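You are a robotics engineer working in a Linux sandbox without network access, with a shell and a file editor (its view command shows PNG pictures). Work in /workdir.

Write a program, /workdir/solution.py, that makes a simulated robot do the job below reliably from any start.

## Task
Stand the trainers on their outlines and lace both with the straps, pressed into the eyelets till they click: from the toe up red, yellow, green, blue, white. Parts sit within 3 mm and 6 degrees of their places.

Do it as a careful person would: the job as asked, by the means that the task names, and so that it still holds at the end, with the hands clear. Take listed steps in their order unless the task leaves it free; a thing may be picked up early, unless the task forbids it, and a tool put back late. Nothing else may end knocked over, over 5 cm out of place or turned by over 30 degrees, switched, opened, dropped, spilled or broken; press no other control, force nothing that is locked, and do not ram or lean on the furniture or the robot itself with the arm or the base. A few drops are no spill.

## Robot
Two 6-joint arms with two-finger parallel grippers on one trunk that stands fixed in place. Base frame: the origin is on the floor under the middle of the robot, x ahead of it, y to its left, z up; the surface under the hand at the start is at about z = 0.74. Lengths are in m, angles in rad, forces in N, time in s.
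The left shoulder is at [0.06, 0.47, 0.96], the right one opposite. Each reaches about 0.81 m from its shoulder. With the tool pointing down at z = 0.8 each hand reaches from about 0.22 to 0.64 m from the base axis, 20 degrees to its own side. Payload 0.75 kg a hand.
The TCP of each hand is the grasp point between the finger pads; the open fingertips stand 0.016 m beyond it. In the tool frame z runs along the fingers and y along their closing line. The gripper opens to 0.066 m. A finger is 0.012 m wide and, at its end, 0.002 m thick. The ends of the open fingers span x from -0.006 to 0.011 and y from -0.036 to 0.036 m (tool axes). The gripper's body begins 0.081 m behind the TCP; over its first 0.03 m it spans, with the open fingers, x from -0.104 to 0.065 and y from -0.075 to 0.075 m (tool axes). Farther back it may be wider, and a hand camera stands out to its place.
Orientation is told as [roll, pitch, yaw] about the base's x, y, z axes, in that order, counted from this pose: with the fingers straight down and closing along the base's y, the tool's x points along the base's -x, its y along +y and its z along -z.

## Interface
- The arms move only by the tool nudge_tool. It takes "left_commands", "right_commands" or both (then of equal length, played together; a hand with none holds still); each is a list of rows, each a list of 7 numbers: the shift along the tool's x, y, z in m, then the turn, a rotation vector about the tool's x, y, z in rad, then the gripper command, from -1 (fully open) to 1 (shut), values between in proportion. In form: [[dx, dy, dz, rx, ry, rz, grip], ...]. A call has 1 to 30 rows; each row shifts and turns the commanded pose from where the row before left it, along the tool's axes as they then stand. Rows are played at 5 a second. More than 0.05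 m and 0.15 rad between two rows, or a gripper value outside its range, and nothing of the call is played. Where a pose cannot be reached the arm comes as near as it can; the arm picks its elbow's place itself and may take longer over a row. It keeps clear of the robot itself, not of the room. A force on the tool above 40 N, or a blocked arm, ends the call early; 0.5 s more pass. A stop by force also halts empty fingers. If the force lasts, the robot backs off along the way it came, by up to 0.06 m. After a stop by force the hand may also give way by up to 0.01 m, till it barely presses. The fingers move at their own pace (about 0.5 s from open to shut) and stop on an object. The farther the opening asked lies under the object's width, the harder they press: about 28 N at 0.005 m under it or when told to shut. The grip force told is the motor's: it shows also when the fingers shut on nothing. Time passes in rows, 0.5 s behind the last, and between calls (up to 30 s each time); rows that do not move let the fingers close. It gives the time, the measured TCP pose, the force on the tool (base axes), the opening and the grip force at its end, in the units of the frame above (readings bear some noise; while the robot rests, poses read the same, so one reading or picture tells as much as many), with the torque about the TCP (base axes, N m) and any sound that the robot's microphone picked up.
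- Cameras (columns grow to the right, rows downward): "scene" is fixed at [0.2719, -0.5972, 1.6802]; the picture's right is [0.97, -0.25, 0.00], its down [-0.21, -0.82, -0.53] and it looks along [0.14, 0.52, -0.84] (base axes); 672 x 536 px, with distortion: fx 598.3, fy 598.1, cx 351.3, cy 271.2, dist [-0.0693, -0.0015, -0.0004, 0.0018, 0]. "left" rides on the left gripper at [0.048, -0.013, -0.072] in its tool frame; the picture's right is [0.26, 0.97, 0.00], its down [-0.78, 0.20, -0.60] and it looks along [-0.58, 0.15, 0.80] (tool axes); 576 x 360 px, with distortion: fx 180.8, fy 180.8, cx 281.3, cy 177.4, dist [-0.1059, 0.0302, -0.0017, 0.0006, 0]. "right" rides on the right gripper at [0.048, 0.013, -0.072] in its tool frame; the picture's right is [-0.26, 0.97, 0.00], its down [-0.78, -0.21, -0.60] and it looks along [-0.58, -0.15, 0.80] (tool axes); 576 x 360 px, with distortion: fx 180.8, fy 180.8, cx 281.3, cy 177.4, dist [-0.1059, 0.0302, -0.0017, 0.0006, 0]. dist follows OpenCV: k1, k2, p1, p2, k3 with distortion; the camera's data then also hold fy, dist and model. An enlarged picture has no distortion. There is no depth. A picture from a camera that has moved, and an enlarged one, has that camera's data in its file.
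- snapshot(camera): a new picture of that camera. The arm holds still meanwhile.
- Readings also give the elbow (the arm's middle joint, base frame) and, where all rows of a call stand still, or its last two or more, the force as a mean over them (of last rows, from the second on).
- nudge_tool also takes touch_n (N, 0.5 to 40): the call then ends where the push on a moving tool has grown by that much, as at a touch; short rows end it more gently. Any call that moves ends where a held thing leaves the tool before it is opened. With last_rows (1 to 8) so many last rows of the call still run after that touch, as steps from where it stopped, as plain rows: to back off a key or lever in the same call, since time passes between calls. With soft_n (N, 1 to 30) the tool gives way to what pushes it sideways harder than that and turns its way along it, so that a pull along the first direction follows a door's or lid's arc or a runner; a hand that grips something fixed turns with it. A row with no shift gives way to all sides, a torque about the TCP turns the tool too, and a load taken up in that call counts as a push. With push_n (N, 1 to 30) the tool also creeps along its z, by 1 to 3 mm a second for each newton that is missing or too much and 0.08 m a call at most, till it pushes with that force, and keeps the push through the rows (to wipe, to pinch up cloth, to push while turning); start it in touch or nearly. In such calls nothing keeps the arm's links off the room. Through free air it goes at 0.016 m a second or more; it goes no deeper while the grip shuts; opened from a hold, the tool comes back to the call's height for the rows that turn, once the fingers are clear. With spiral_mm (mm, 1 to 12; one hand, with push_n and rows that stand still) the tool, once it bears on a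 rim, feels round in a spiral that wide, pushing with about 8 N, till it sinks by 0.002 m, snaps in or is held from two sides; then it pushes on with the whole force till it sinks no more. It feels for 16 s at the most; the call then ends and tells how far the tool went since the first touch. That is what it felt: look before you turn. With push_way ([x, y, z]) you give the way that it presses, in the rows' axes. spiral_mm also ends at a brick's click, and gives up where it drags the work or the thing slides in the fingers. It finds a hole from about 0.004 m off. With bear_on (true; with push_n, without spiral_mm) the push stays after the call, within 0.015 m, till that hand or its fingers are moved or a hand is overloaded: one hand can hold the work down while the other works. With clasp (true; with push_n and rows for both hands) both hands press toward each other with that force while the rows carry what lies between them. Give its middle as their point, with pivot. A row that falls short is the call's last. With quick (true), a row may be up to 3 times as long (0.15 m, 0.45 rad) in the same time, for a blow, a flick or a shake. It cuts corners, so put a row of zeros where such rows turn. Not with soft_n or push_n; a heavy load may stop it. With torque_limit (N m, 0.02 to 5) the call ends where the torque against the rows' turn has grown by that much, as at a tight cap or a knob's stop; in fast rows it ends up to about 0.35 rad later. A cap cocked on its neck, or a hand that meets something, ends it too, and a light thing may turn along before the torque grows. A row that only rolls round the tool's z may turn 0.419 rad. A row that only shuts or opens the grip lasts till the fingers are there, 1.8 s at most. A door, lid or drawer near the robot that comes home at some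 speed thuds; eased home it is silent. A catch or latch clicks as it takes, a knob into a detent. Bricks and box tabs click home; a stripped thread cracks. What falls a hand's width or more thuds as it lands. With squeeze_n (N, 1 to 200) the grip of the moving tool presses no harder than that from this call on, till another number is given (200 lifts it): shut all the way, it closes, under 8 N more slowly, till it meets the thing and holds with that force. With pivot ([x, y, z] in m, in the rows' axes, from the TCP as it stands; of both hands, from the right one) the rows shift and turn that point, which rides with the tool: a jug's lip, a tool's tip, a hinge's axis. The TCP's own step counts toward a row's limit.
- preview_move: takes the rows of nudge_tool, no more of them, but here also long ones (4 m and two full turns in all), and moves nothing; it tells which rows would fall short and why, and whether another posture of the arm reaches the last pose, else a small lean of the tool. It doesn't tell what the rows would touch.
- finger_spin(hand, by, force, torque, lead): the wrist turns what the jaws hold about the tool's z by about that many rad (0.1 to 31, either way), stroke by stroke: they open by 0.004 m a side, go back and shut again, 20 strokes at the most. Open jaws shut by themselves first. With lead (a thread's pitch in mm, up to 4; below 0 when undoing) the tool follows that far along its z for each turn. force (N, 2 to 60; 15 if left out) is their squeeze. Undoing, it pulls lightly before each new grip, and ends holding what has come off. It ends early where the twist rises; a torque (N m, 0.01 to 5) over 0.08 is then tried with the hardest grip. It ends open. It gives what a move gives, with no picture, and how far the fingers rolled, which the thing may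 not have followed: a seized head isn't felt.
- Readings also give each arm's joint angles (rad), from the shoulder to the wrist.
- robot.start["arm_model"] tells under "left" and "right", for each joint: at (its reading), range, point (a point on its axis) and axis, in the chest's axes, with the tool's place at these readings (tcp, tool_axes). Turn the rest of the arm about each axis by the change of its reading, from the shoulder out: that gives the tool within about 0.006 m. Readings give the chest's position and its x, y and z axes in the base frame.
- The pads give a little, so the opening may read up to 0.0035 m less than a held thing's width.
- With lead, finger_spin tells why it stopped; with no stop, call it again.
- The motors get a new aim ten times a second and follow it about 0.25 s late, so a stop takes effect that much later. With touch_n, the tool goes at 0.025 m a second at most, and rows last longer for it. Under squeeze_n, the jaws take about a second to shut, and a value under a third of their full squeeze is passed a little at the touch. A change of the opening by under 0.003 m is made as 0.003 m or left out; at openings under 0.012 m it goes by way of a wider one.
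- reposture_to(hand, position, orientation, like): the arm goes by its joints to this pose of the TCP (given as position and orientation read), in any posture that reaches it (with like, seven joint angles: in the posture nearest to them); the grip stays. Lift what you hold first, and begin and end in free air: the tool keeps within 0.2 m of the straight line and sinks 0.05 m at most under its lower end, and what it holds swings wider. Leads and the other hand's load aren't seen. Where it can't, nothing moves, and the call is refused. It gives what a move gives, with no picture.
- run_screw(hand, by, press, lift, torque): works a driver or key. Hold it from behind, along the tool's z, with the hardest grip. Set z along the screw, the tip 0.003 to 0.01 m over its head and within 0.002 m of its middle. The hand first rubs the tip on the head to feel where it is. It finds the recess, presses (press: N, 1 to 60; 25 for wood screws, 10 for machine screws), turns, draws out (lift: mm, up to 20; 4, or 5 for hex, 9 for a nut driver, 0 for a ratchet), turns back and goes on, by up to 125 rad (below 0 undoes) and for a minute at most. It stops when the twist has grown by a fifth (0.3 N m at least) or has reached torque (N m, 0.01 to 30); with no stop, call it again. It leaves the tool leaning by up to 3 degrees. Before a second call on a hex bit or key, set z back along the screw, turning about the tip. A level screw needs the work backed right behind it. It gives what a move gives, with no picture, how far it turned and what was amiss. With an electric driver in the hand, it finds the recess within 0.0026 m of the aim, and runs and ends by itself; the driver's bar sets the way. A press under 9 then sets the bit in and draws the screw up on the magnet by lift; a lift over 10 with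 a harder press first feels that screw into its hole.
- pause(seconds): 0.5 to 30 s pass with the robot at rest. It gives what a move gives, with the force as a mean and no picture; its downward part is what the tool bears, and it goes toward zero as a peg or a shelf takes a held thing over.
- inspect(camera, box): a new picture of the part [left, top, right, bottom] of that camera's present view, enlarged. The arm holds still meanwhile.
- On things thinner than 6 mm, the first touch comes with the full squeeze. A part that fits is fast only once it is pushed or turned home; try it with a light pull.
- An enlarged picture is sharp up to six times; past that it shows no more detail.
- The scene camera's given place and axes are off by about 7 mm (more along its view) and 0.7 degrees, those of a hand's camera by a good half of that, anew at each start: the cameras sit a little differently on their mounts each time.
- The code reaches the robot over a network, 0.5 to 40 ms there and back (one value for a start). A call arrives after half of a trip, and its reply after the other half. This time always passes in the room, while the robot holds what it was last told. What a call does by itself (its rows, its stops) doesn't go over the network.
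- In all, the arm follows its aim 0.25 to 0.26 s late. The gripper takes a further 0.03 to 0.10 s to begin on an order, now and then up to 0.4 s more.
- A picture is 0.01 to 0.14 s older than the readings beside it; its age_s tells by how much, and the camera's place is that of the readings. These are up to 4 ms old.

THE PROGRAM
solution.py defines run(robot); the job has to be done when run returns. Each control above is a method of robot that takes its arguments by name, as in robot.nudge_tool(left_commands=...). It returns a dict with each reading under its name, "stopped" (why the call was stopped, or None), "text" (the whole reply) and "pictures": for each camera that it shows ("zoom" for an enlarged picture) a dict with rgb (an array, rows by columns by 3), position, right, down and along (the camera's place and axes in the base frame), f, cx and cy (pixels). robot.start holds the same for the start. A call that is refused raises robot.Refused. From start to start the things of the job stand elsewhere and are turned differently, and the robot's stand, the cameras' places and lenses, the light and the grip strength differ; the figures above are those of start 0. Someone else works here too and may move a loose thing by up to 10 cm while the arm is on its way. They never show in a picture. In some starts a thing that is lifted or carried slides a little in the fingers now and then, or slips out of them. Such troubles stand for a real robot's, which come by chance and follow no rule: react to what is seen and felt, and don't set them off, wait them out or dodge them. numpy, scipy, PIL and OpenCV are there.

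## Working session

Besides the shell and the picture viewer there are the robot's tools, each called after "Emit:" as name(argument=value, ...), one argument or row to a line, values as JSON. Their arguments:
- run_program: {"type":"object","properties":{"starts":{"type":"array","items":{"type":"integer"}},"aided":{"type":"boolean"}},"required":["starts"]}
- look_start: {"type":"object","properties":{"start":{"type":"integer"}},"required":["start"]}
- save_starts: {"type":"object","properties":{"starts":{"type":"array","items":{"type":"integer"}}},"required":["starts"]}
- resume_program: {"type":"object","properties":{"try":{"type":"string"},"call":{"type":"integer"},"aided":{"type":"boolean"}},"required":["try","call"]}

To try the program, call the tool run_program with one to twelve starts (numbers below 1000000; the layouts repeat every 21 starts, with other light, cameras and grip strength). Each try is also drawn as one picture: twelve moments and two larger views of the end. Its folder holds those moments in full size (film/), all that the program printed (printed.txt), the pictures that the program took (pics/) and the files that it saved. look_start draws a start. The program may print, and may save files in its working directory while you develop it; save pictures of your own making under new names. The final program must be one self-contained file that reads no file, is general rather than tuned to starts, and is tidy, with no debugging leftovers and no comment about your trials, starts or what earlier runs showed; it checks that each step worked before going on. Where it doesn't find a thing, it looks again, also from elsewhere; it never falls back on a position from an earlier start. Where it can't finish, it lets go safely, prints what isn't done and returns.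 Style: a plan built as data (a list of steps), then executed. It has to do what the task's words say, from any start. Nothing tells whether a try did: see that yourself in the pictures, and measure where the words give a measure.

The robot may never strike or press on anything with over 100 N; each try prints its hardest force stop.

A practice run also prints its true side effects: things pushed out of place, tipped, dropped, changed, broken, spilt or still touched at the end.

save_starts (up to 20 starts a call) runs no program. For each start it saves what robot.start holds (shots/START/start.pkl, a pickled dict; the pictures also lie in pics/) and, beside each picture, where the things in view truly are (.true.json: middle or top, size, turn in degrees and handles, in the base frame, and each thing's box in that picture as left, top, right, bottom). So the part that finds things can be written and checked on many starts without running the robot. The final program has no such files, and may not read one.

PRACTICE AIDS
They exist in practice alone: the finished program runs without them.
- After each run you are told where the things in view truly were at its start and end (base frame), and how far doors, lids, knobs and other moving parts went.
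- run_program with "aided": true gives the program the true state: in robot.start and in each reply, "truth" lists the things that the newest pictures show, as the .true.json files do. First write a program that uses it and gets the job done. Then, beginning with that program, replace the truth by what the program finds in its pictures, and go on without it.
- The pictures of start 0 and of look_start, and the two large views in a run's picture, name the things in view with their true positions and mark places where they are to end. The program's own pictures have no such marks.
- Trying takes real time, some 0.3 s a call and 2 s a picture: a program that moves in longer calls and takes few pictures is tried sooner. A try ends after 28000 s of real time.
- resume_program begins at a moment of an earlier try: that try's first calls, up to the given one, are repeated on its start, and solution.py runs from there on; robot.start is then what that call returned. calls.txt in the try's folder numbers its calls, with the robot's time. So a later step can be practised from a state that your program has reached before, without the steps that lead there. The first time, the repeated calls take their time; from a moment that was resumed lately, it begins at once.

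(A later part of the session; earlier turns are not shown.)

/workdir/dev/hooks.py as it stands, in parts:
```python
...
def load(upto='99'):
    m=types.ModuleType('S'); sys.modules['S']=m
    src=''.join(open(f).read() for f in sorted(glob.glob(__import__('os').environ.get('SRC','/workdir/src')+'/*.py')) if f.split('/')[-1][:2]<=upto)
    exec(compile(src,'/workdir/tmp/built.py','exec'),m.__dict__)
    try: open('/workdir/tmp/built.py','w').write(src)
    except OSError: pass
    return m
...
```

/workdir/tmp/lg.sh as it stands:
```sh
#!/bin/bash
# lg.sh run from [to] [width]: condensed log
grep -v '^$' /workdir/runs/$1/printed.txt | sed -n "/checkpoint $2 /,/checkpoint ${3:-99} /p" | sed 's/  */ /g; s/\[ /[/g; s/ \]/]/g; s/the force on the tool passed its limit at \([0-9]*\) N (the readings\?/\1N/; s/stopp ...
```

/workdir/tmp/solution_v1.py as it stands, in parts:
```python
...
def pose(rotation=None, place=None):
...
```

Emit:
run_program(
  starts=[1007,1008,1009,1010,1011,1012,1013,1014,1015],
)

```text
start 1007: the program ran to its end; ended at 769 s after 719 calls; force stops 2, the hardest at 40 N; side effects: none; picture: runs/081_start1007/film.png
truly, at the start (base frame, m): washed left trainer middle [0.591, -0.228, 0.801], turned 94.0 degrees; washed right trainer middle [0.583, 0.171, 0.801], turned 85.0 degrees; red lace strap middle [0.697, -0.35, 0.744], turned 147.0 degrees; yellow lace strap middle [0.605, -0.363, 0.757], turned -90.0 degrees; green lace strap middle [0.323, -0.294, 0.744], turned 176.0 degrees; blue lace strap middle [0.395, -0.405, 0.744], turned 104.0 degrees; white lace strap middle [0.485, -0.363, 0.757], turned -90.0 degrees; red lace strap middle [0.299, 0.051, 0.744], turned -20.0 degrees; yellow lace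 strap middle [0.253, 0.181, 0.744], turned 11.0 degrees; green lace strap middle [0.738, 0.296, 0.744], turned 117.0 degrees; blue lace strap middle [0.63, 0.384, 0.744], turned -112.0 degrees; white lace strap middle [0.517, 0.357, 0.744], turned 7.0 degrees; tongue of the washed left trainer middle [0.593, -0.23, 0.828], turned to -0.0 degrees (shut 0.0, open 50.0); tongue of the washed right trainer middle [0.585, 0.172, 0.828], turned to -0.0 degrees (shut 0.0, open 50.0); pleated air filter middle [0.435, -0.53, 0.75], turned -90.0 degrees; cartridge cap middle [0.6, -0.457, 0.753], turned -90.0 degrees
truly, at the end (base frame, m): washed left trainer middle [0.56, -0.098, 0.813], turned 89.0 degrees; washed right trainer middle [0.561, 0.037, 0.813], turned 90.0 degrees; red lace strap middle [0.525, -0.099, 0.836], turned 89.0 degrees; yellow lace strap middle [0.541, -0.099, 0.845], turned -91.0 degrees; green lace strap middle [0.557, -0.1, 0.854], turned 88.0 degrees; blue lace strap middle [0.573, -0.1, 0.863], turned 89.0 degrees; white lace strap middle [0.589, -0.1, 0.87], turned -91.0 degrees; red lace strap middle [0.527, 0.038, 0.836], turned 92.0 degrees; yellow lace strap middle [0.543, 0.038, 0.845], turned 91.0 degrees; green lace strap middle [0.559, 0.039, 0.854], turned 91.0 degrees; blue lace strap middle [0.575, 0.039, 0.863], turned 91.0 degrees; white lace strap middle [0.591, 0.039, 0.87], turned 92.0 degrees
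truly, parts that move: tongue of the washed left trainer turns from 0 (shut) to 50 (open) degrees: -0 at the start, -0 to -0 on the way, -0 at the end; tongue of the washed right trainer turns from 0 (shut) to 50 (open) degrees: -0 at the start, -0 to -0 on the way, -0 at the end
Both trainers stand on their outlines and are laced.

start 1008: the program ran to its end; ended at 722 s after 674 calls; force stops 4, the hardest at 40 N; side effects: none; picture: runs/081_start1008/film.png
truly, at the start (base frame, m): washed left trainer middle [0.566, -0.241, 0.801], turned 89.0 degrees; washed right trainer middle [0.59, 0.174, 0.801], turned 87.0 degrees; red lace strap middle [0.525, -0.363, 0.757], turned -90.0 degrees; yellow lace strap middle [0.605, -0.363, 0.757], turned -90.0 degrees; green lace strap middle [0.697, -0.355, 0.744], turned -44.0 degrees; blue lace strap middle [0.339, -0.15, 0.744], turned -175.0 degrees; white lace strap middle [0.356, -0.347, 0.744], turned 43.0 degrees; red lace strap middle [0.286, 0.176, 0.744], turned -124.0 degrees; green lace strap middle [0.307, 0.299, 0.744], turned -9.0 degrees; blue lace strap middle [0.485, 0.303, 0.757], turned -90.0 degrees; white lace strap middle [0.386, 0.144, 0.744], turned -74.0 degrees; tongue of the washed left trainer middle [0.568, -0.243, 0.828], turned to -0.0 degrees (shut 0.0, open 50.0); tongue of the washed right trainer middle [0.592, 0.175, 0.828], turned to -0.0 degrees (shut 0.0, open 50.0); pleated air filter middle [0.435, -0.53, 0.75], turned -90.0 degrees; cartridge cap middle [0.6, -0.457, 0.753], turned -90.0 degrees; filter grille middle [0.518, -0.53, 0.747], turned -90.0 degrees
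truly, at the end (base frame, m): washed left trainer middle [0.559, -0.099, 0.813], turned 90.0 degrees; washed right trainer middle [0.559, 0.039, 0.813], turned 91.0 degrees; red lace strap middle [0.524, -0.1, 0.836], turned -90.0 degrees; yellow lace strap middle [0.541, -0.101, 0.845], turned -90.0 degrees; green lace strap middle [0.557, -0.101, 0.854], turned 90.0 degrees; blue lace strap middle [0.573, -0.101, 0.863], turned 89.0 degrees; white lace strap middle [0.589, -0.101, 0.87], turned 88.0 degrees; red lace strap middle [0.525, 0.04, 0.836], turned 92.0 degrees; yellow lace strap middle [0.541, 0.04, 0.845], turned 91.0 degrees; green lace strap middle [0.557, 0.041, 0.854], turned 91.0 degrees; blue lace strap middle [0.573, 0.041, 0.863], turned -89.0 degrees; white lace strap middle [0.589, 0.041, 0.87], turned 92.0 degrees
truly, parts that move: tongue of the washed left trainer turns from 0 (shut) to 50 (open) degrees: -0 at the start, -0 to -0 on the way, -0 at the end; tongue of the washed right trainer turns from 0 (shut) to 50 (open) degrees: -0 at the start, -0 to -0 on the way, -0 at the end
Both trainers stand on their outlines and are laced.

start 1009: the program ran to its end; ended at 772 s after 740 calls; force stops 2, the hardest at 40 N; side effects: none; picture: runs/081_start1009/film.png
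truly, at the start (base frame, m): washed left trainer middle [0.539, -0.234, 0.801], turned 87.0 degrees; washed right trainer middle [0.557, 0.178, 0.801], turned 85.0 degrees; red lace strap middle [0.388, -0.376, 0.744], turned 69.0 degrees; yellow lace strap middle [0.7, -0.358, 0.744], turned -69.0 degrees; green lace strap middle [0.445, -0.363, 0.757], turned -90.0 degrees; blue lace strap middle [0.315, -0.248, 0.744], turned -134.0 degrees; white lace strap middle [0.355, -0.094, 0.744], turned 69.0 degrees; red lace strap middle [0.35, 0.267, 0.744], turned -56.0 degrees; yellow lace strap middle [0.332, 0.149, 0.744], turned -149.0 degrees; green lace strap middle [0.509, 0.356, 0.744], turned -2.0 degrees; blue lace strap middle [0.631, 0.4, 0.744], turned 39.0 degrees; white lace strap middle [0.663, 0.298, 0.744], turned -22.0 degrees; tongue of the washed right trainer middle [0.559, 0.179, 0.828], turned to -0.0 degrees (shut 0.0, open 50.0); tongue of the washed left trainer middle [0.541, -0.236, 0.828], turned to -0.0 degrees (shut 0.0, open 50.0); blue foam bottle middle [0.53, 0.415, 0.793], turned -90.0 degrees
truly, at the end (base frame, m): washed left trainer middle [0.56, -0.099, 0.813], turned 91.0 degrees; washed right trainer middle [0.558, 0.039, 0.813], turned 91.0 degrees; red lace strap middle [0.526, -0.1, 0.836], turned 90.0 degrees; yellow lace strap middle [0.542, -0.101, 0.845], turned 89.0 degrees; green lace strap middle [0.558, -0.101, 0.854], turned -90.0 degrees; blue lace strap middle [0.574, -0.101, 0.863], turned 91.0 degrees; white lace strap middle [0.59, -0.1, 0.87], turned 89.0 degrees; red lace strap middle [0.524, 0.04, 0.836], turned -89.0 degrees; yellow lace strap middle [0.54, 0.04, 0.845], turned 91.0 degrees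; green lace strap middle [0.556, 0.041, 0.854], turned 91.0 degrees; blue lace strap middle [0.572, 0.041, 0.863], turned 91.0 degrees; white lace strap middle [0.588, 0.041, 0.87], turned 92.0 degrees
truly, parts that move: tongue of the washed right trainer turns from 0 (shut) to 50 (open) degrees: -0 at the start, -0 to -0 on the way, -0 at the end; tongue of the washed left trainer turns from 0 (shut) to 50 (open) degrees: -0 at the start, -0 to -0 on the way, -0 at the end
Both trainers stand on their outlines and are laced.

start 1010: the program ran to its end; ended at 1487 s after 1629 calls; force stops 0; side effects: none; picture: runs/081_start1010/film.png
truly, at the start (base frame, m): washed left trainer middle [0.563, -0.229, 0.801], turned 88.0 degrees; washed right trainer middle [0.571, 0.183, 0.801], turned 86.0 degrees; red lace strap middle [0.525, -0.363, 0.757], turned -90.0 degrees; yellow lace strap middle [0.305, -0.323, 0.744], turned 94.0 degrees; green lace strap middle [0.332, -0.224, 0.744], turned 4.0 degrees; blue lace strap middle [0.409, -0.352, 0.744], turned -72.0 degrees; white lace strap middle [0.33, -0.103, 0.744], turned -147.0 degrees; red lace strap middle [0.675, 0.315, 0.744], turned -158.0 degrees; yellow lace strap middle [0.355, 0.176, 0.744], turned 80.0 degrees; green lace strap middle [0.3, 0.144, 0.744], turned 111.0 degrees; white lace strap middle [0.274, 0.024, 0.744], turned -78.0 degrees; tongue of the washed left trainer middle [0.564, -0.231, 0.828], turned to -0.0 degrees (shut 0.0, open 50.0); tongue of the washed right trainer middle [0.573, 0.184, 0.828], turned to -0.0 degrees (shut 0.0, open 50.0); pleated air filter middle [0.435, -0.53, 0.75], turned -90.0 degrees; cartridge cap middle [0.6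, -0.457, 0.753], turned -90.0 degrees; filter grille middle [0.518, -0.53, 0.747], turned -90.0 degrees
truly, at the end (base frame, m): washed left trainer middle [0.559, -0.097, 0.813], turned 89.0 degrees; washed right trainer middle [0.561, 0.038, 0.813], turned 91.0 degrees; red lace strap middle [0.525, -0.098, 0.836], turned 88.0 degrees; yellow lace strap middle [0.541, -0.099, 0.845], turned 87.0 degrees; green lace strap middle [0.557, -0.099, 0.854], turned 88.0 degrees; blue lace strap middle [0.573, -0.1, 0.863], turned 88.0 degrees; white lace strap middle [0.589, -0.1, 0.87], turned 89.0 degrees; red lace strap middle [0.527, 0.039, 0.836], turned 91.0 degrees; yellow lace strap middle [0.543, 0.039, 0.845], turned 90.0 degrees; green lace strap middle [0.559, 0.04, 0.854], turned 92.0 degrees; blue lace strap middle [0.575, 0.04, 0.863], turned 91.0 degrees; white lace strap middle [0.591, 0.04, 0.87], turned 92.0 degrees
truly, parts that move: tongue of the washed left trainer turns from 0 (shut) to 50 (open) degrees: -0 at the start, -0 to -0 on the way, -0 at the end; tongue of the washed right trainer turns from 0 (shut) to 50 (open) degrees: -0 at the start, -0 to -0 on the way, -0 at the end
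Both trainers stand on their outlines and are laced.

start 1011: the program ran to its end; ended at 648 s after 614 calls; force stops 2, the hardest at 40 N; side effects: none; picture: runs/081_start1011/film.png
truly, at the start (base frame, m): washed left trainer middle [0.524, -0.239, 0.801], turned 90.0 degrees; washed right trainer middle [0.557, 0.175, 0.801], turned 89.0 degrees; red lace strap middle [0.525, -0.363, 0.757], turned -90.0 degrees; yellow lace strap middle [0.605, -0.363, 0.757], turned -90.0 degrees; green lace strap middle [0.445, -0.363, 0.757], turned -90.0 degrees; blue lace strap middle [0.754, -0.291, 0.744], turned -87.0 degrees; white lace strap middle [0.354, -0.347, 0.744], turned 105.0 degrees; red lace strap middle [0.669, 0.289, 0.744], turned 88.0 degrees; yellow lace strap middle [0.394, 0.285, 0.744], turned 110.0 degrees; green lace strap middle [0.605, 0.303, 0.757], turned -90.0 degrees; blue lace strap middle [0.323, 0.226, 0.744], turned -124.0 degrees; white lace strap middle [0.632, 0.399, 0.744], turned 156.0 degrees; tongue of the washed left trainer middle [0.525, -0.241, 0.828], turned to -0.0 degrees (shut 0.0, open 50.0); tongue of the washed right trainer middle [0.559, 0.176, 0.828], turned to -0.0 degrees (shut 0.0, open 50.0); pleated air filter middle [0.435, -0.53, 0.75], turned -90.0 degrees; cartridge cap middle [0.6, -0.457, 0.753], turned -90.0 degrees
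truly, at the end (base frame, m): washed left trainer middle [0.56, -0.096, 0.813], turned 89.0 degrees; washed right trainer middle [0.561, 0.037, 0.813], turned 90.0 degrees; red lace strap middle [0.526, -0.098, 0.836], turned -91.0 degrees; yellow lace strap middle [0.542, -0.098, 0.845], turned -92.0 degrees; green lace strap middle [0.558, -0.099, 0.854], turned 89.0 degrees; blue lace strap middle [0.574, -0.099, 0.863], turned 90.0 degrees; white lace strap middle [0.59, -0.099, 0.87], turned 89.0 degrees; red lace strap middle [0.527, 0.038, 0.836], turned 91.0 degrees; yellow lace strap middle [0.543, 0.039, 0.845], turned 91.0 degrees; green lace strap middle [0.559, 0.039, 0.854], turned -89.0 degrees; blue lace strap middle [0.575, 0.039, 0.863], turned 90.0 degrees; white lace strap middle [0.591, 0.039, 0.87], turned 90.0 degrees
truly, parts that move: tongue of the washed left trainer turns from 0 (shut) to 50 (open) degrees: -0 at the start, -0 to -0 on the way, -0 at the end; tongue of the washed right trainer turns from 0 (shut) to 50 (open) degrees: -0 at the start, -0 to -0 on the way, -0 at the end
Both trainers stand on their outlines and are laced.

start 1012: the program ran to its end; ended at 883 s after 853 calls; force stops 10, the hardest at 40 N; side effects: none; picture: runs/081_start1012/film.png
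truly, at the start (base frame, m): washed left trainer middle [0.56, -0.246, 0.801], turned 90.0 degrees; washed right trainer middle [0.573, 0.187, 0.801], turned 93.0 degrees; red lace strap middle [0.427, -0.386, 0.757], turned -22.0 degrees; yellow lace strap middle [0.282, -0.165, 0.744], turned 78.0 degrees; green lace strap middle [0.282, -0.275, 0.744], turned 24.0 degrees; blue lace strap middle [0.723, -0.373, 0.744], turned 47.0 degrees; white lace strap middle [0.41, -0.334, 0.744], turned 51.0 degrees; red lace strap middle [0.339, 0.174, 0.744], turned 175.0 degrees; yellow lace strap middle [0.363, 0.299, 0.744], turned 125.0 degrees; green lace strap middle [0.605, 0.303, 0.757], turned -90.0 degrees; blue lace strap middle [0.728, 0.288, 0.744], turned -9.0 degrees; white lace strap middle [0.621, 0.401, 0.744], turned -100.0 degrees; tongue of the washed left trainer middle [0.562, -0.248, 0.828], turned to -0.0 degrees (shut 0.0, open 50.0); pleated air filter middle [0.435, -0.53, 0.75], turned -90.0 degrees; cartridge cap middle [0.6, -0.457, 0.753], turned -90.0 degrees; filter grille middle [0.518, -0.53, 0.747], turned -90.0 degrees
truly, at the end (base frame, m): washed left trainer middle [0.56, -0.098, 0.813], turned 90.0 degrees; washed right trainer middle [0.559, 0.038, 0.813], turned 91.0 degrees; red lace strap middle [0.526, -0.099, 0.836], turned 89.0 degrees; yellow lace strap middle [0.542, -0.1, 0.845], turned 90.0 degrees; green lace strap middle [0.558, -0.1, 0.854], turned 89.0 degrees; blue lace strap middle [0.574, -0.1, 0.863], turned 89.0 degrees; white lace strap middle [0.59, -0.1, 0.87], turned 90.0 degrees; red lace strap middle [0.525, 0.039, 0.836], turned 91.0 degrees; yellow lace strap middle [0.541, 0.039, 0.845],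 turned 91.0 degrees; green lace strap middle [0.557, 0.04, 0.854], turned 91.0 degrees; blue lace strap middle [0.573, 0.04, 0.863], turned 91.0 degrees; white lace strap middle [0.589, 0.04, 0.87], turned 91.0 degrees
truly, parts that move: tongue of the washed left trainer turns from 0 (shut) to 50 (open) degrees: -0 at the start, -0 to -0 on the way, -0 at the end; tongue of the washed right trainer turns from 0 (shut) to 50 (open) degrees: -0 at the start, -0 to -0 on the way, -0 at the end
Both trainers stand on their outlines and are laced.

start 1013: the program ran to its end; ended at 897 s after 839 calls; force stops 14, the hardest at 42 N; side effects: none; picture: runs/081_start1013/film.png
truly, at the start (base frame, m): washed left trainer middle [0.592, -0.226, 0.801], turned 90.0 degrees; washed right trainer middle [0.588, 0.183, 0.801], turned 90.0 degrees; red lace strap middle [0.68, -0.34, 0.744], turned -115.0 degrees; yellow lace strap middle [0.605, -0.363, 0.757], turned -90.0 degrees; green lace strap middle [0.385, -0.236, 0.744], turned -45.0 degrees; blue lace strap middle [0.512, -0.359, 0.758], turned -96.0 degrees; white lace strap middle [0.485, -0.363, 0.757], turned -90.0 degrees; red lace strap middle [0.666, 0.317, 0.744], turned -172.0 degrees; yellow lace strap middle [0.388, 0.356, 0.744], turned -154.0 degrees; green lace strap middle [0.622, 0.379, 0.744], turned -180.0 degrees; blue lace strap middle [0.352, 0.25, 0.744], turned 124.0 degrees; white lace strap middle [0.525, 0.303, 0.757], turned -90.0 degrees; tongue of the washed left trainer middle [0.593, -0.228, 0.828], turned to -0.0 degrees (shut 0.0, open 50.0); tongue of the washed right trainer middle [0.59, 0.184, 0.828], turned to -0.0 degrees (shut 0.0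, open 50.0); pleated air filter middle [0.435, -0.53, 0.75], turned -90.0 degrees
truly, at the end (base frame, m): washed left trainer middle [0.56, -0.098, 0.813], turned 91.0 degrees; washed right trainer middle [0.558, 0.039, 0.813], turned 90.0 degrees; red lace strap middle [0.526, -0.1, 0.836], turned 90.0 degrees; yellow lace strap middle [0.542, -0.1, 0.845], turned -90.0 degrees; green lace strap middle [0.558, -0.1, 0.854], turned 91.0 degrees; blue lace strap middle [0.574, -0.1, 0.863], turned -90.0 degrees; white lace strap middle [0.59, -0.099, 0.87], turned -91.0 degrees; red lace strap middle [0.524, 0.041, 0.836], turned 90.0 degrees; yellow lace strap middle [0.54, 0.041, 0.845], turned 91.0 degrees; green lace strap middle [0.556, 0.042, 0.854], turned 91.0 degrees; blue lace strap middle [0.572, 0.042, 0.863], turned 90.0 degrees; white lace strap middle [0.588, 0.042, 0.87], turned 92.0 degrees
truly, parts that move: tongue of the washed left trainer turns from 0 (shut) to 50 (open) degrees: -0 at the start, -0 to -0 on the way, -0 at the end; tongue of the washed right trainer turns from 0 (shut) to 50 (open) degrees: -0 at the start, -0 to -0 on the way, -0 at the end
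Both trainers stand on their outlines and are laced.

start 1014: the program ran to its end; ended at 837 s after 818 calls; force stops 4, the hardest at 40 N; side effects: none; picture: runs/081_start1014/film.png
truly, at the start (base frame, m): washed left trainer middle [0.581, -0.248, 0.801], turned 91.0 degrees; washed right trainer middle [0.581, 0.178, 0.801], turned 85.0 degrees; red lace strap middle [0.258, -0.124, 0.744], turned -132.0 degrees; yellow lace strap middle [0.74, -0.356, 0.744], turned -152.0 degrees; green lace strap middle [0.285, -0.295, 0.744], turned -39.0 degrees; blue lace strap middle [0.378, -0.326, 0.744], turned 70.0 degrees; white lace strap middle [0.346, -0.167, 0.744], turned -174.0 degrees; red lace strap middle [0.282, 0.237, 0.744], turned 53.0 degrees; yellow lace strap middle [0.366, 0.117, 0.744], turned 78.0 degrees; green lace strap middle [0.608, 0.417, 0.744], turned -16.0 degrees; blue lace strap middle [0.485, 0.303, 0.757], turned -90.0 degrees; white lace strap middle [0.525, 0.303, 0.757], turned -90.0 degrees; tongue of the washed right trainer middle [0.583, 0.179, 0.828], turned to -0.0 degrees (shut 0.0, open 50.0); tongue of the washed left trainer middle [0.583, -0.25, 0.828], turned to -0.0 degrees (shut 0.0, open 50.0); blue foam bottle middle [0.53, 0.415, 0.793], turned -90.0 degrees; pleated air filter middle [0.435, -0.53, 0.75], turned -90.0 degrees
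truly, at the end (base frame, m): washed left trainer middle [0.559, -0.097, 0.813], turned 90.0 degrees; washed right trainer middle [0.559, 0.037, 0.813], turned 90.0 degrees; red lace strap middle [0.525, -0.098, 0.836], turned 89.0 degrees; yellow lace strap middle [0.541, -0.099, 0.845], turned 89.0 degrees; green lace strap middle [0.557, -0.099, 0.854], turned 90.0 degrees; blue lace strap middle [0.573, -0.099, 0.863], turned 89.0 degrees; white lace strap middle [0.589, -0.099, 0.87], turned 88.0 degrees; red lace strap middle [0.525, 0.038, 0.836], turned 91.0 degrees; yellow lace strap middle [0.541, 0.039, 0.845], turned 90.0 degrees; green lace strap middle [0.557, 0.039, 0.854], turned 91.0 degrees; blue lace strap middle [0.573, 0.039, 0.863], turned 90.0 degrees; white lace strap middle [0.589, 0.039, 0.87], turned 90.0 degrees
truly, parts that move: tongue of the washed right trainer turns from 0 (shut) to 50 (open) degrees: -0 at the start, -0 to -0 on the way, -0 at the end; tongue of the washed left trainer turns from 0 (shut) to 50 (open) degrees: -0 at the start, -0 to -0 on the way, -0 at the end
Both trainers stand on their outlines and are laced.

start 1015: the program ran to its end; ended at 928 s after 860 calls; force stops 2, the hardest at 40 N; side effects: none; picture: runs/081_start1015/film.png
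truly, at the start (base frame, m): washed left trainer middle [0.571, -0.2, 0.801], turned 90.0 degrees; washed right trainer middle [0.593, 0.212, 0.801], turned 88.0 degrees; red lace strap middle [0.353, -0.072, 0.744], turned -177.0 degrees; yellow lace strap middle [0.363, -0.224, 0.744], turned -50.0 degrees; green lace strap middle [0.263, -0.179, 0.744], turned -9.0 degrees; blue lace strap middle [0.248, -0.293, 0.744], turned -173.0 degrees; white lace strap middle [0.485, -0.313, 0.757], turned -90.0 degrees; red lace strap middle [0.289, 0.396, 0.744], turned 164.0 degrees; yellow lace strap middle [0.625, 0.467, 0.744], turned 6.0 degrees; green lace strap middle [0.737, 0.355, 0.744], turned -155.0 degrees; blue lace strap middle [0.339, 0.117, 0.744], turned 165.0 degrees; white lace strap middle [0.525, 0.353, 0.757], turned -90.0 degrees; tongue of the washed left trainer middle [0.573, -0.202, 0.828], turned to -0.0 degrees (shut 0.0, open 50.0); tongue of the washed right trainer middle [0.595, 0.214, 0.828], turned to -0.0 degrees (shut 0.0, open 50.0); pleated air filter middle [0.435, -0.48, 0.75], turned -90.0 degrees; cartridge cap middle [0.6, -0.407, 0.753], turned -90.0 degrees
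truly, at the end (base frame, m): washed left trainer middle [0.559, -0.047, 0.813], turned 90.0 degrees; washed right trainer middle [0.559, 0.088, 0.813], turned 91.0 degrees; red lace strap middle [0.525, -0.049, 0.836], turned 91.0 degrees; yellow lace strap middle [0.541, -0.049, 0.845], turned 90.0 degrees; green lace strap middle [0.557, -0.049, 0.854], turned 89.0 degrees; blue lace strap middle [0.573, -0.049, 0.863], turned 90.0 degrees; white lace strap middle [0.589, -0.049, 0.87], turned -89.0 degrees; red lace strap middle [0.525, 0.089, 0.836], turned 91.0 degrees; yellow lace strap middle [0.541, 0.09, 0.845], turned 92.0 degrees; green lace strap middle [0.557, 0.09, 0.854], turned 91.0 degrees; blue lace strap middle [0.573, 0.09, 0.863], turned 91.0 degrees; white lace strap middle [0.589, 0.091, 0.87], turned 90.0 degrees
truly, parts that move: tongue of the washed left trainer turns from 0 (shut) to 50 (open) degrees: -0 at the start, -0 to -0 on the way, -0 at the end; tongue of the washed right trainer turns from 0 (shut) to 50 (open) degrees: -0 at the start, -0 to -0 on the way, -0 at the end
Both trainers stand on their outlines and are laced.
```

View /workdir/runs/081_start1007/film.png

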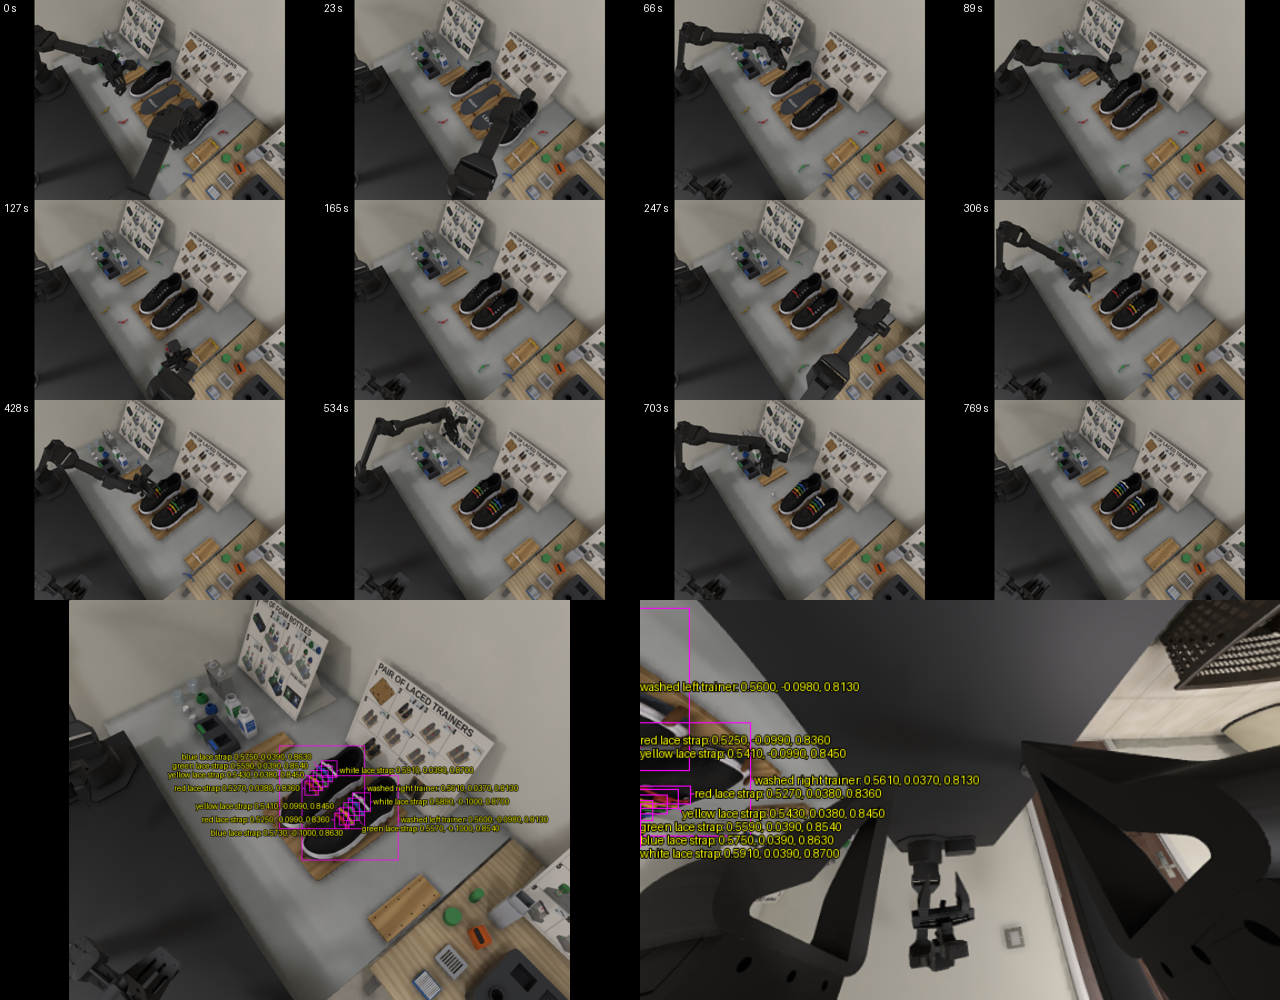

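```bash
cd /workdir; ls runs/081_start1010 | head; ls runs/081_start1010/pics | wc -l; ls runs/081_start1010/pics | tail -4; python3 - <<'E'
import pickle
m=pickle.load(open('/workdir/runs/081_start1010/moves.pkl','rb'))
print(type(m), len(m)); 
x=m[5] if isinstance(m,list) else list(m.items())[:1]
print(str(x)[:400])
E
sed -n 700,704p runs/081_start1010/calls.txt
```

```text
calls.txt
film
film.png
pics
printed.txt
solution.py
1132
996_zoom.json
996_zoom.png
997_zoom.json
997_zoom.png
700 667.5 s inspect
701 668.4 s nudge_tool
702 668.5 s inspect
703 670.0 s nudge_tool
704 671.0 s nudge_toolTraceback (most recent call last):
  File "<stdin>", line 2, in <module>
FileNotFoundError: [Errno 2] No such file or directory: '/workdir/runs/081_start1010/moves.pkl'
```

```bash
cd /workdir/runs/081_start1010; cat pics/996_zoom.json | tr -d ' \n' | cut -c1-500; echo; cat > /workdir/tmp/looks.py <<'E'
import json,glob,sys,numpy as np
run=sys.argv[1]; a,b=map(float,sys.argv[2:4]); step=float(sys.argv[4])
ts=[float(l.split()[1]) for l in open(f'/workdir/runs/{run}/calls.txt') if l.strip().endswith('inspect')]
fs=sorted(glob.glob(f'/workdir/runs/{run}/pics/*_zoom.json'),key=lambda f:int(f.split('/')[-1].split('_')[0]))
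print(len(ts),len(fs)); last=-99; out=[]
for t,f in zip(ts,fs):
    if a<t<b and t-last>=step:
        d=json.load(open(f)); last=t; p=np.array(d['position'])
        R=np.c_[d['right'],d['down'],d['along']]; w=288 if p[2]<1.3 else 336; ray=R@[(w-d['cx'])/d['f'],(180-d['cy'])/d['f'],1]; h=0.85 if 0.42<p[0]<0.6 and abs(p[1]+.03)<.13 else 0.745; q=p+ray*(h-p[2])/ray[2]
        out.append(f"{t:.0f}s#{f.split('/')[-1].split('_')[0]} "+('scene' if p[2]>1.3 else f'({q[0]:.2f},{q[1]:.2f})'))
print('; '.join(out))
E
python3 /workdir/tmp/looks.py 081_start1010 100 1500 14
```

```text
{"position":[0.2487,0.1171,1.0051],"right":[0.6942,0.7192,-0.0309],"down":[0.5948,-0.5489,0.5873],"along":[0.4053,-0.426,-0.8088],"f":834.6,"cx":334.3,"cy":602.1,"age_s":0.045}

563 563
100s#144 (0.52,-0.36); 118s#163 (0.48,-0.27); 136s#176 (0.48,-0.27); 150s#190 (0.73,-0.13); 164s#207 (0.52,-0.10); 186s#232 (0.52,-0.10); 203s#251 (0.52,-0.09); 219s#265 (0.77,-0.13); 234s#276 (0.65,0.29); 249s#297 (0.27,0.07); 263s#311 (0.28,0.08); 284s#335 scene; 300s#367 (0.31,0.36); 317s#393 (0.25,0.08); 332s#411 (0.27,0.09); 349s#431 (0.27,0.09); 369s#465 (0.27,0.09); 384s#489 (0.30,0.09); 402s#510 (0.30,0.08); 424s#523 (0.41,0.15); 439s#537 (0.49,0.04); 458s#554 (0.29,-0.33); 477s#573 (0.34,-0.13); 494s#589 (0.35,-0.12); 509s#602 (0.52,-0.09); 532s#623 (0.34,0.17); 549s#638 (0.55,0.06); 570s#657 (0.32,-0.23); 592s#676 (0.28,-0.25); 608s#692 (0.28,-0.27); 622s#703 (0.34,-0.15); 640s#721 (0.57,-0.10); 661s#742 (0.28,0.13); 678s#757 (0.57,0.05); 700s#776 (0.43,-0.56); 718s#801 (0.43,-0.37); 740s#820 (0.51,-0.26); 755s#832 (0.60,-0.10); 776s#850 (0.60,0.37); 794s#869 (0.29,0.07); 809s#887 (0.29,0.07); 825s#913 (0.29,0.07); 846s#934 (0.26,0.07); 862s#957 (0.28,0.09); 879s#975 (0.29,0.08); 900s#996 (0.26,0.07); 916s#1020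 (0.29,0.09); 932s#1038 (0.29,0.08); 954s#1061 (0.27,0.07); 970s#1087 (0.28,0.09); 987s#1105 (0.29,0.07); 1007s#1127 (0.26,0.07); 1023s#1149 (0.28,0.09); 1040s#1168 (0.29,0.07); 1061s#1189 (0.26,0.07); 1077s#1213 (0.28,0.09); 1095s#1230 (0.29,0.07); 1116s#1251 (0.26,0.07); 1132s#1274 (0.28,0.09); 1149s#1292 (0.29,0.08); 1170s#1314 (0.27,0.07); 1190s#1338 (0.27,0.08); 1205s#1360 (0.27,0.07); 1220s#1378 (0.41,0.18); 1237s#1393 (0.41,0.19); 1252s#1407 (0.58,0.04); 1267s#1416 (0.55,-0.42); 1281s#1443 (0.54,-0.41); 1296s#1480 (0.32,-0.25); 1315s#1498 (0.70,-0.11); 1329s#1516 (0.65,-0.11); 1343s#1526 (0.38,0.39); 1357s#1552 (0.61,0.11); 1375s#1584 (0.27,0.00); 1397s#1610 (0.30,0.08); 1416s#1627 (0.38,0.11); 1433s#1645 (0.39,0.11); 1449s#1658 (0.62,0.05); 1472s#1679 (0.52,-0.09)
```

```bash
cd /workdir/runs/081_start1010; awk '$2>790 && $2<850' calls.txt | awk '{printf "%s:%s ", $2, substr($4,1,4)} END {print ""}'; cat > /workdir/tmp/sheet.py <<'E'
import sys,glob,cv2,numpy as np
run=sys.argv[1]; a,b=map(int,sys.argv[2:4]); cols=int(sys.argv[4]) if len(sys.argv)>4 else 5
fs=sorted(glob.glob(f'/workdir/runs/{run}/pics/*_zoom.png'),key=lambda f:int(f.split('/')[-1].split('_')[0]))
ims=[]
for f in fs:
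    n=int(f.split('/')[-1].split('_')[0])
    if a<=n<=b:
        im=cv2.resize(cv2.imread(f),(288,180),interpolation=cv2.INTER_AREA); cv2.putText(im,str(n),(3,14),0,.5,(0,255,255)); ims.append(im)
ims+=[0*ims[0]]*(-len(ims)%cols)
cv2.imwrite('/workdir/tmp/m.png',np.vstack([np.hstack(ims[i:i+cols]) for i in range(0,len(ims),cols)]))
E
python3 /workdir/tmp/sheet.py 081_start1010 860 936
```

```text
792.9:nudg 793.7:nudg 793.7:insp 795.5:nudg 796.2:nudg 797.2:nudg 798.7:nudg 798.7:prev 801.5:nudg 801.5:insp 801.7:insp 801.9:prev 801.9:prev 802.0:prev 802.0:prev 802.0:prev 807.6:nudg 807.6:insp 808.6:nudg 808.6:insp 809.6:nudg 809.7:insp 810.6:nudg 810.7:insp 812.1:nudg 813.0:nudg 814.5:nudg 814.6:insp 814.7:prev 814.7:prev 814.8:prev 815.9:nudg 816.0:insp 817.7:nudg 818.5:nudg 819.4:nudg 820.9:nudg 821.1:prev 821.1:prev 821.1:prev 821.2:prev 821.2:prev 821.3:prev 821.3:prev 824.7:nudg 824.7:insp 825.7:nudg 825.7:insp 826.7:nudg 826.8:insp 828.3:nudg 829.3:nudg 830.8:nudg 830.8:insp 831.0:prev 831.0:prev 831.0:prev 835.0:nudg 835.0:insp 836.6:nudg 837.3:nudg 838.2:nudg 839.8:nudg 839.8:prev 845.5:nudg 845.6:insp 845.8:insp 845.9:prev 846.0:prev 846.0:prev 846.0:prev 846.1:prev 846.1:prev 846.1:prev 
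```

View /workdir/tmp/m.png

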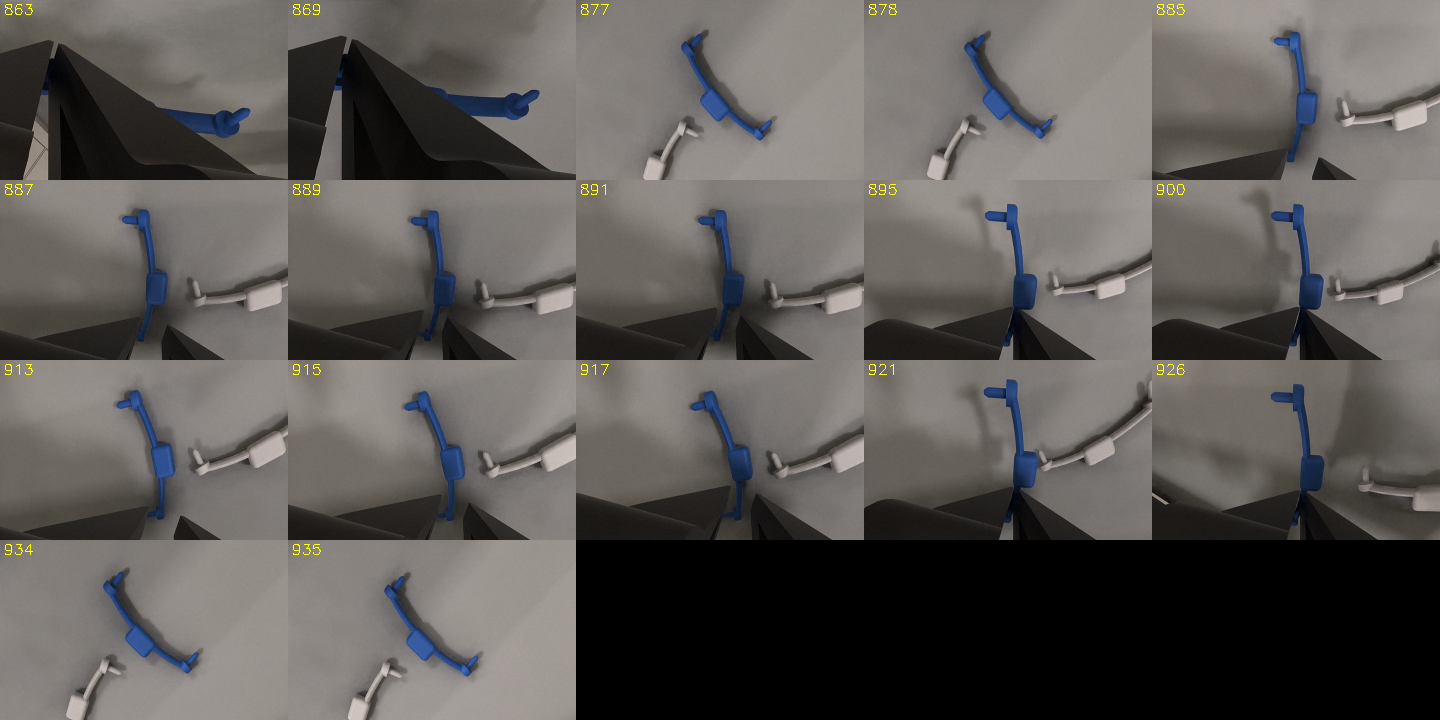

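```bash
cd /workdir; cat > solution.py <<'E'
import sys; sys.path.insert(0,'/workdir/dev'); import e6
def run(robot): e6.run(robot,9)
E
```

```text
(no output)
```

Emit:
run_program(
  starts=[1010],
  aided=true,
)

```text
start 1010: the program ran to its end; ended at 558 s after 609 calls; force stops 0; side effects: none; picture: runs/082_start1010/film.png
truly, at the start (base frame, m): washed left trainer middle [0.563, -0.229, 0.801], turned 88.0 degrees; washed right trainer middle [0.571, 0.183, 0.801], turned 86.0 degrees; red lace strap middle [0.525, -0.363, 0.757], turned -90.0 degrees; yellow lace strap middle [0.305, -0.323, 0.744], turned 94.0 degrees; green lace strap middle [0.332, -0.224, 0.744], turned 4.0 degrees; blue lace strap middle [0.409, -0.352, 0.744], turned -72.0 degrees; white lace strap middle [0.33, -0.103, 0.744], turned -147.0 degrees; red lace strap middle [0.675, 0.315, 0.744], turned -158.0 degrees; yellow lace strap middle [0.355, 0.176, 0.744], turned 80.0 degrees; green lace strap middle [0.3, 0.144, 0.744], turned 111.0 degrees; white lace strap middle [0.274, 0.024, 0.744], turned -78.0 degrees; tongue of the washed left trainer middle [0.564, -0.231, 0.828], turned to -0.0 degrees (shut 0.0, open 50.0); tongue of the washed right trainer middle [0.573, 0.184, 0.828], turned to -0.0 degrees (shut 0.0, open 50.0); pleated air filter middle [0.435, -0.53, 0.75], turned -90.0 degrees; cartridge cap middle [0.6, -0.457, 0.753], turned -90.0 degrees; filter grille middle [0.518, -0.53, 0.747], turned -90.0 degrees
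truly, at the end (base frame, m): washed left trainer middle [0.558, -0.099, 0.813], turned 90.0 degrees; washed right trainer middle [0.559, 0.039, 0.813], turned 90.0 degrees; red lace strap middle [0.512, -0.1, 0.829], turned 90.0 degrees; yellow lace strap middle [0.305, -0.323, 0.744], turned 94.0 degrees; green lace strap middle [0.332, -0.224, 0.744], turned 4.0 degrees; blue lace strap middle [0.409, -0.352, 0.744], turned -72.0 degrees; white lace strap middle [0.33, -0.103, 0.744], turned -147.0 degrees; red lace strap middle [0.525, 0.04, 0.836], turned -89.0 degrees; yellow lace strap middle [0.355, 0.176, 0.744], turned 80.0 degrees; green lace strap middle [0.3, 0.144, 0.744], turned 111.0 degrees; blue lace strap middle [0.621, 0.392, 0.744], turned 143.0 degrees; white lace strap middle [0.272, -0.005, 0.744], turned -72.0 degrees
truly, parts that move: tongue of the washed left trainer turns from 0 (shut) to 50 (open) degrees: -0 at the start, -0 to -0 on the way, -0 at the end; tongue of the washed right trainer turns from 0 (shut) to 50 (open) degrees: -0 at the start, -0 to -0 on the way, -0 at the end
```

```bash
cd /workdir; cp tmp/solution_v1.py solution.py; bash tmp/lg.sh 082_start1010 8 9 120 | grep -av "track True\|measure\|ease\|check_hold" | head -50; cat > tmp/gview.py <<'E'
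import sys,glob,pickle; sys.path.insert(0,'/workdir/dev')
import e6; from e6 import *
c,k=pickle.load(open(glob.glob(f'/workdir/runs/{sys.argv[1]}/ck{sys.argv[2]}*')[0],'rb'))
g=c.ground; h=g.heights; import cv2
im=cv2.applyColorMap(np.uint8(h/0.15*255),cv2.COLORMAP_JET)
im=cv2.resize(im[30:260,20:170][::-1],None,fx=2.5,fy=2.5,interpolation=cv2.INTER_NEAREST); H=im.shape[0]
sc=g.picture.rgb[...,::-1].copy(); sc[g.bare==0]//=2; sc[...,2][g.bare==0]+=60; sc=cv2.resize(sc,(int(sc.shape[1]*H/sc.shape[0]),H),interpolation=cv2.INTER_AREA)
cv2.imwrite('/workdir/tmp/m.png',np.hstack([im,sc])); print(g.picture.pose[:3,3])
E
python3 tmp/gview.py 082_start1010 08
```

```text
== checkpoint 8 call 230 t 217.0 lace left red
216s scene_hints red strap of the right trainer [[(0.66), (0.31)]]
223s confirm True sup 0.90/147 [0.678 0.32 0.742] yaw-158 up[-0.38 0.92 0.]
 grasp S-hgt slant90 lean-15 flip1 askew15 trouble 0.30 kerb -50.0 jams 0
230s pinch True w10.0
232s lift True w10.0
232s is_free False [0.248 0.046 0.784] yaw50 up[0.26 0.31 -0.91]
232s is_free False [0.257 0.04 0.784] yaw70 up[0.14 0.38 -0.91]
232s is_free False [0.237 0.064 0.784] yaw10 up[0.4 0.07 -0.91]
243s put_aside False [0.277 0.072 0.75] yaw90 up[1. -0.01 0.01]
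245s confirm True sup 0.96/156 [0.275 0.072 0.746] yaw100 up[0.98 0.16 -0.09]
 grasp S-pin slant105 lean0 flip-1 askew15 trouble 0.49 kerb -50.0 jams 0
256s pinch True w1.6
258s lift True w1.6
258s is_free False [0.257 0.04 0.784] yaw70 up[0.14 0.38 -0.91]
258s is_free False [0.248 0.046 0.784] yaw50 up[0.26 0.31 -0.91]
274s put_aside False [0.281 0.072 0.751] yaw-0 up[-0. -0.82 -0.57]
280s confirm True sup 0.96/155 [0.282 0.073 0.743] yaw-1 up[-0.01 -1. 0.01]
280s is_free False [0.269 0.06 0.783] yaw-15 up[0.3 0.09 -0.95]
280s is_free False [0.271 0.056 0.783] yaw-0 up[0.27 0.16 -0.95]
280s is_free False [0.254 0.07 0.782] yaw75 up[0.1 0.32 -0.94]
 grasp S-ends slant78 lean0 flip1 askew20 trouble 1.00 kerb -50.0 jams 0
288s pinch False w0.0
295s confirm True sup 0.98/155 [0.293 0.069 0.743] yaw-1 up[-0.01 -1. 0.]
295s is_free False [0.267 0.059 0.783] yaw-13 up[0.25 0.12 -0.96]
295s is_free False [0.272 0.058 0.78] yaw-16 up[0.5 0.04 -0.86]
 grasp S-band slant93 lean12 flip1 askew15 trouble 0.93 kerb -50.0 jams 0
310s pinch False w0.0
313s is_free False [0.299 0.08 0.915] yaw120 up[0. -0. -1.]
313s is_free False [0.291 0.094 0.915] yaw120 up[0.04 -0.08 -1.]
313s is_free False [0.283 0.108 0.915] yaw120 up[0.09 -0.15 -0.98]
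313s is_free False [0.274 0.122 0.915] yaw120 up[0.13 -0.22 -0.97]
313s is_free False [0.265 0.138 0.915] yaw120 up[0.17 -0.3 -0.94]
313s is_free False [0.255 0.155 0.915] yaw120 up[0.21 -0.37 -0.91]
313s is_free False [0.244 0.174 0.915] yaw120 up[0.25 -0.43 -0.87]
313s is_free False [0.231 0.197 0.915] yaw120 up[0.29 -0.5 -0.82]
313s is_free False [0.216 0.223 0.915] yaw120 up[0.32 -0.56 -0.77]
313s seek_near False [0.293 0.069 0.74]
322s scene_hints red strap of the right trainer []
328s seek_near False [0.529 0.045 0.834]
330s seek_near False [0.681 0.228 0.741]
332s seek_near False [0.639 0.398 0.741]
334s seek_near False [0.489 0.376 0.741]
336s seek_near False [0.491 0.216 0.741]
338s seek_near False [0.319 0.374 0.741]
340s seek_near False [0.321 0.194 0.741]
342s confirm True sup 0.94/161 [0.263 0.014 0.749] yaw-171 up[-0.18 0.98 0.12]
342s is_free False [0.255 0.016 0.789] yaw118 up[0.13 0.34 -0.93]
 grasp S-band slant93 lean12 flip1 askew0 trouble 0.04 kerb -50.0 jams 0
351s pinch True w2.7
[-0.4136 -1.0275  1.9737]
```

View /workdir/tmp/m.png

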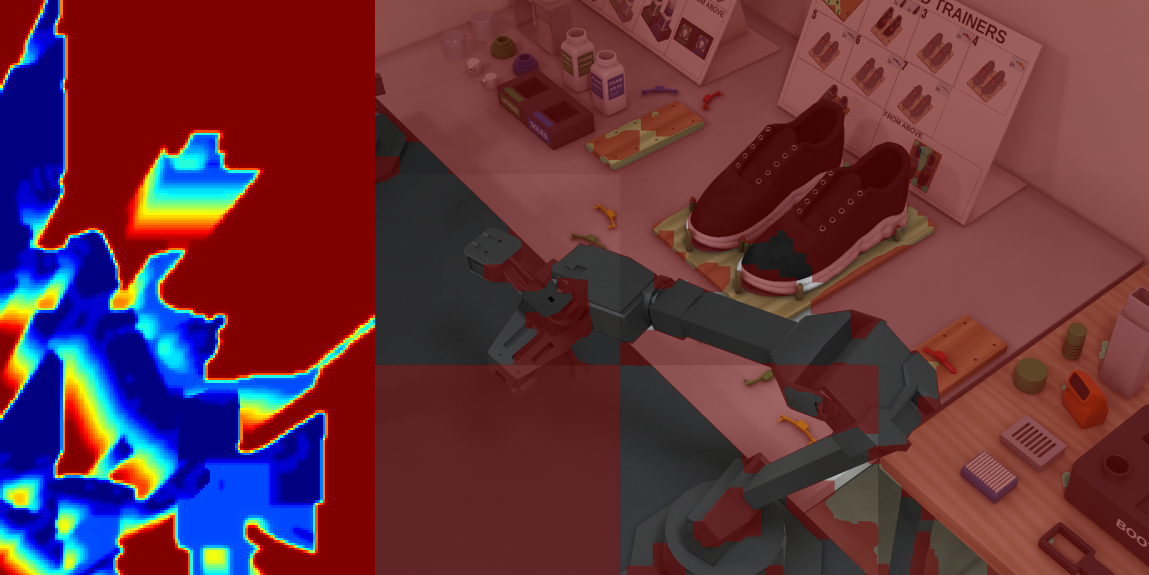

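```bash
cd /workdir; bash tmp/lg.sh 082_start1010 7 8 150 | grep -av "track True" | tail -22; bash tmp/lg.sh 082_start1010 8 99 150 | grep -a "pop\|MEND\|seated\|FAIL\|checkp\|missing\|snap\|thud"; ls runs/*/scene*.pkl | wc -l; grep -n "scene.*pkl" dev/*.py tmp/bench.py | head -5
```

```text
187s pinch True w14.9
190s ease 30 -> 33.4
190s check_hold True w14.9 sup 0.89/258 [-0. 0.7 -0.7] [-0.2 -0. 0.4]
190s lift True w14.9
198s measure [0.3 13.5 23.9] [-0. -0.2 1.3] shoe [-0.7 -1. -1.8] [0.2 -0.2 -0.2] hold True w14.9 sup 0.95/224 [-0.2 0.8 -0.7] [-0.2 -0.2 1.3]
199s measure [-1. 3.2 19.2] [-0.1 0.1 -0.] shoe [-0.7 -1. -1.6] [0.3 -0.2 -0.2] hold True w14.9 sup 0.94/211 [-0.2 1. -0.6] [-0. -0.4 1.6]
200s measure [0.6 -1.2 14.6] [0.2 -0.4 -0.2] shoe [-0.8 -0.9 -1.7] [0.4 -0.1 -0.1] hold True w14.9 sup 0.92/220 [-0.2 1.2 -0.5] [0.5 -0.4 1.7]
202s measure [-0.5 -0.4 10.6] [0.1 -0.3 0.6] shoe [-0.6 -1.2 -1.9] [0.3 -0.3 -0.2] hold True w14.9 sup 0.90/227 [-0.3 1.3 -0.5] [0.2 -0.6 2.3]
203s measure [0.3 -0.8 1.5] [-0.8 0.5 -0.6] shoe [-1. -0.3 -1.9] [0.4 -0.3 0.] hold True w14.9 sup 0.76/205 [-0.2 1.2 -0.5] [-0.4 -0.3 1.6]
205s note right snap F [-3.3 -9.8 24.5]
206s press None [0.1 -0.2 -0.2] [-0.4 0.4 -0.9] F[-4. -5.5 0.2]
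207s ease 8 -> 1.0
207s measure [-0.2 -0.7 -0.] [-2.5 -0.5 -0.1] shoe [-1.5 -1. -0.6] [0.3 -0.4 -1.] hold True w15.1 sup 0.76/193 [0.1 0.4 -0.1] [-3.3 -1.3 1.5]
208s ease -2 -> 1.2
208s measure [-0.2 -0.8 0.1] [-2.3 -0.4 -0.3] shoe [-1.2 -0.3 -1.9] [0.3 -0.4 -1.] hold True w14.9 sup 0.78/198 [0.1 0.4 -0.1] [-2.9 -1.1 1.4]
208s withstands_pull True w14.9
210s note right pop F [0.6 -1.2 -2.2]
211s thread True [2.7 20.7 18.2] [-2.5 -0.7 -0.3] F[12. 13.7 -7.8]
211s mend MEND left done ['red']
216s missing right [] clicks [0, 0]
216s mend MEND right done []
== checkpoint 8 call 230 t 217.0 lace left red
== checkpoint 8 call 230 t 217.0 lace left red
545s note left snap F [4.8 -10.7 28.3]
== checkpoint 9 call 599 t 552.7 lace right red
474
dev/tracer.py:28:        if save: N[0]+=1; cv2.imwrite(f'o{N[0]:03d}_scene.jpg',r.rgb[...,::-1]); pickle.dump(dict(rgb=r.rgb,f=r.f,cx=r.centre[0],cy=r.centre[1],pose=r.pose,hidden=r.hidden),open(f'scene{N[0]:03d}.pkl','wb'))
```

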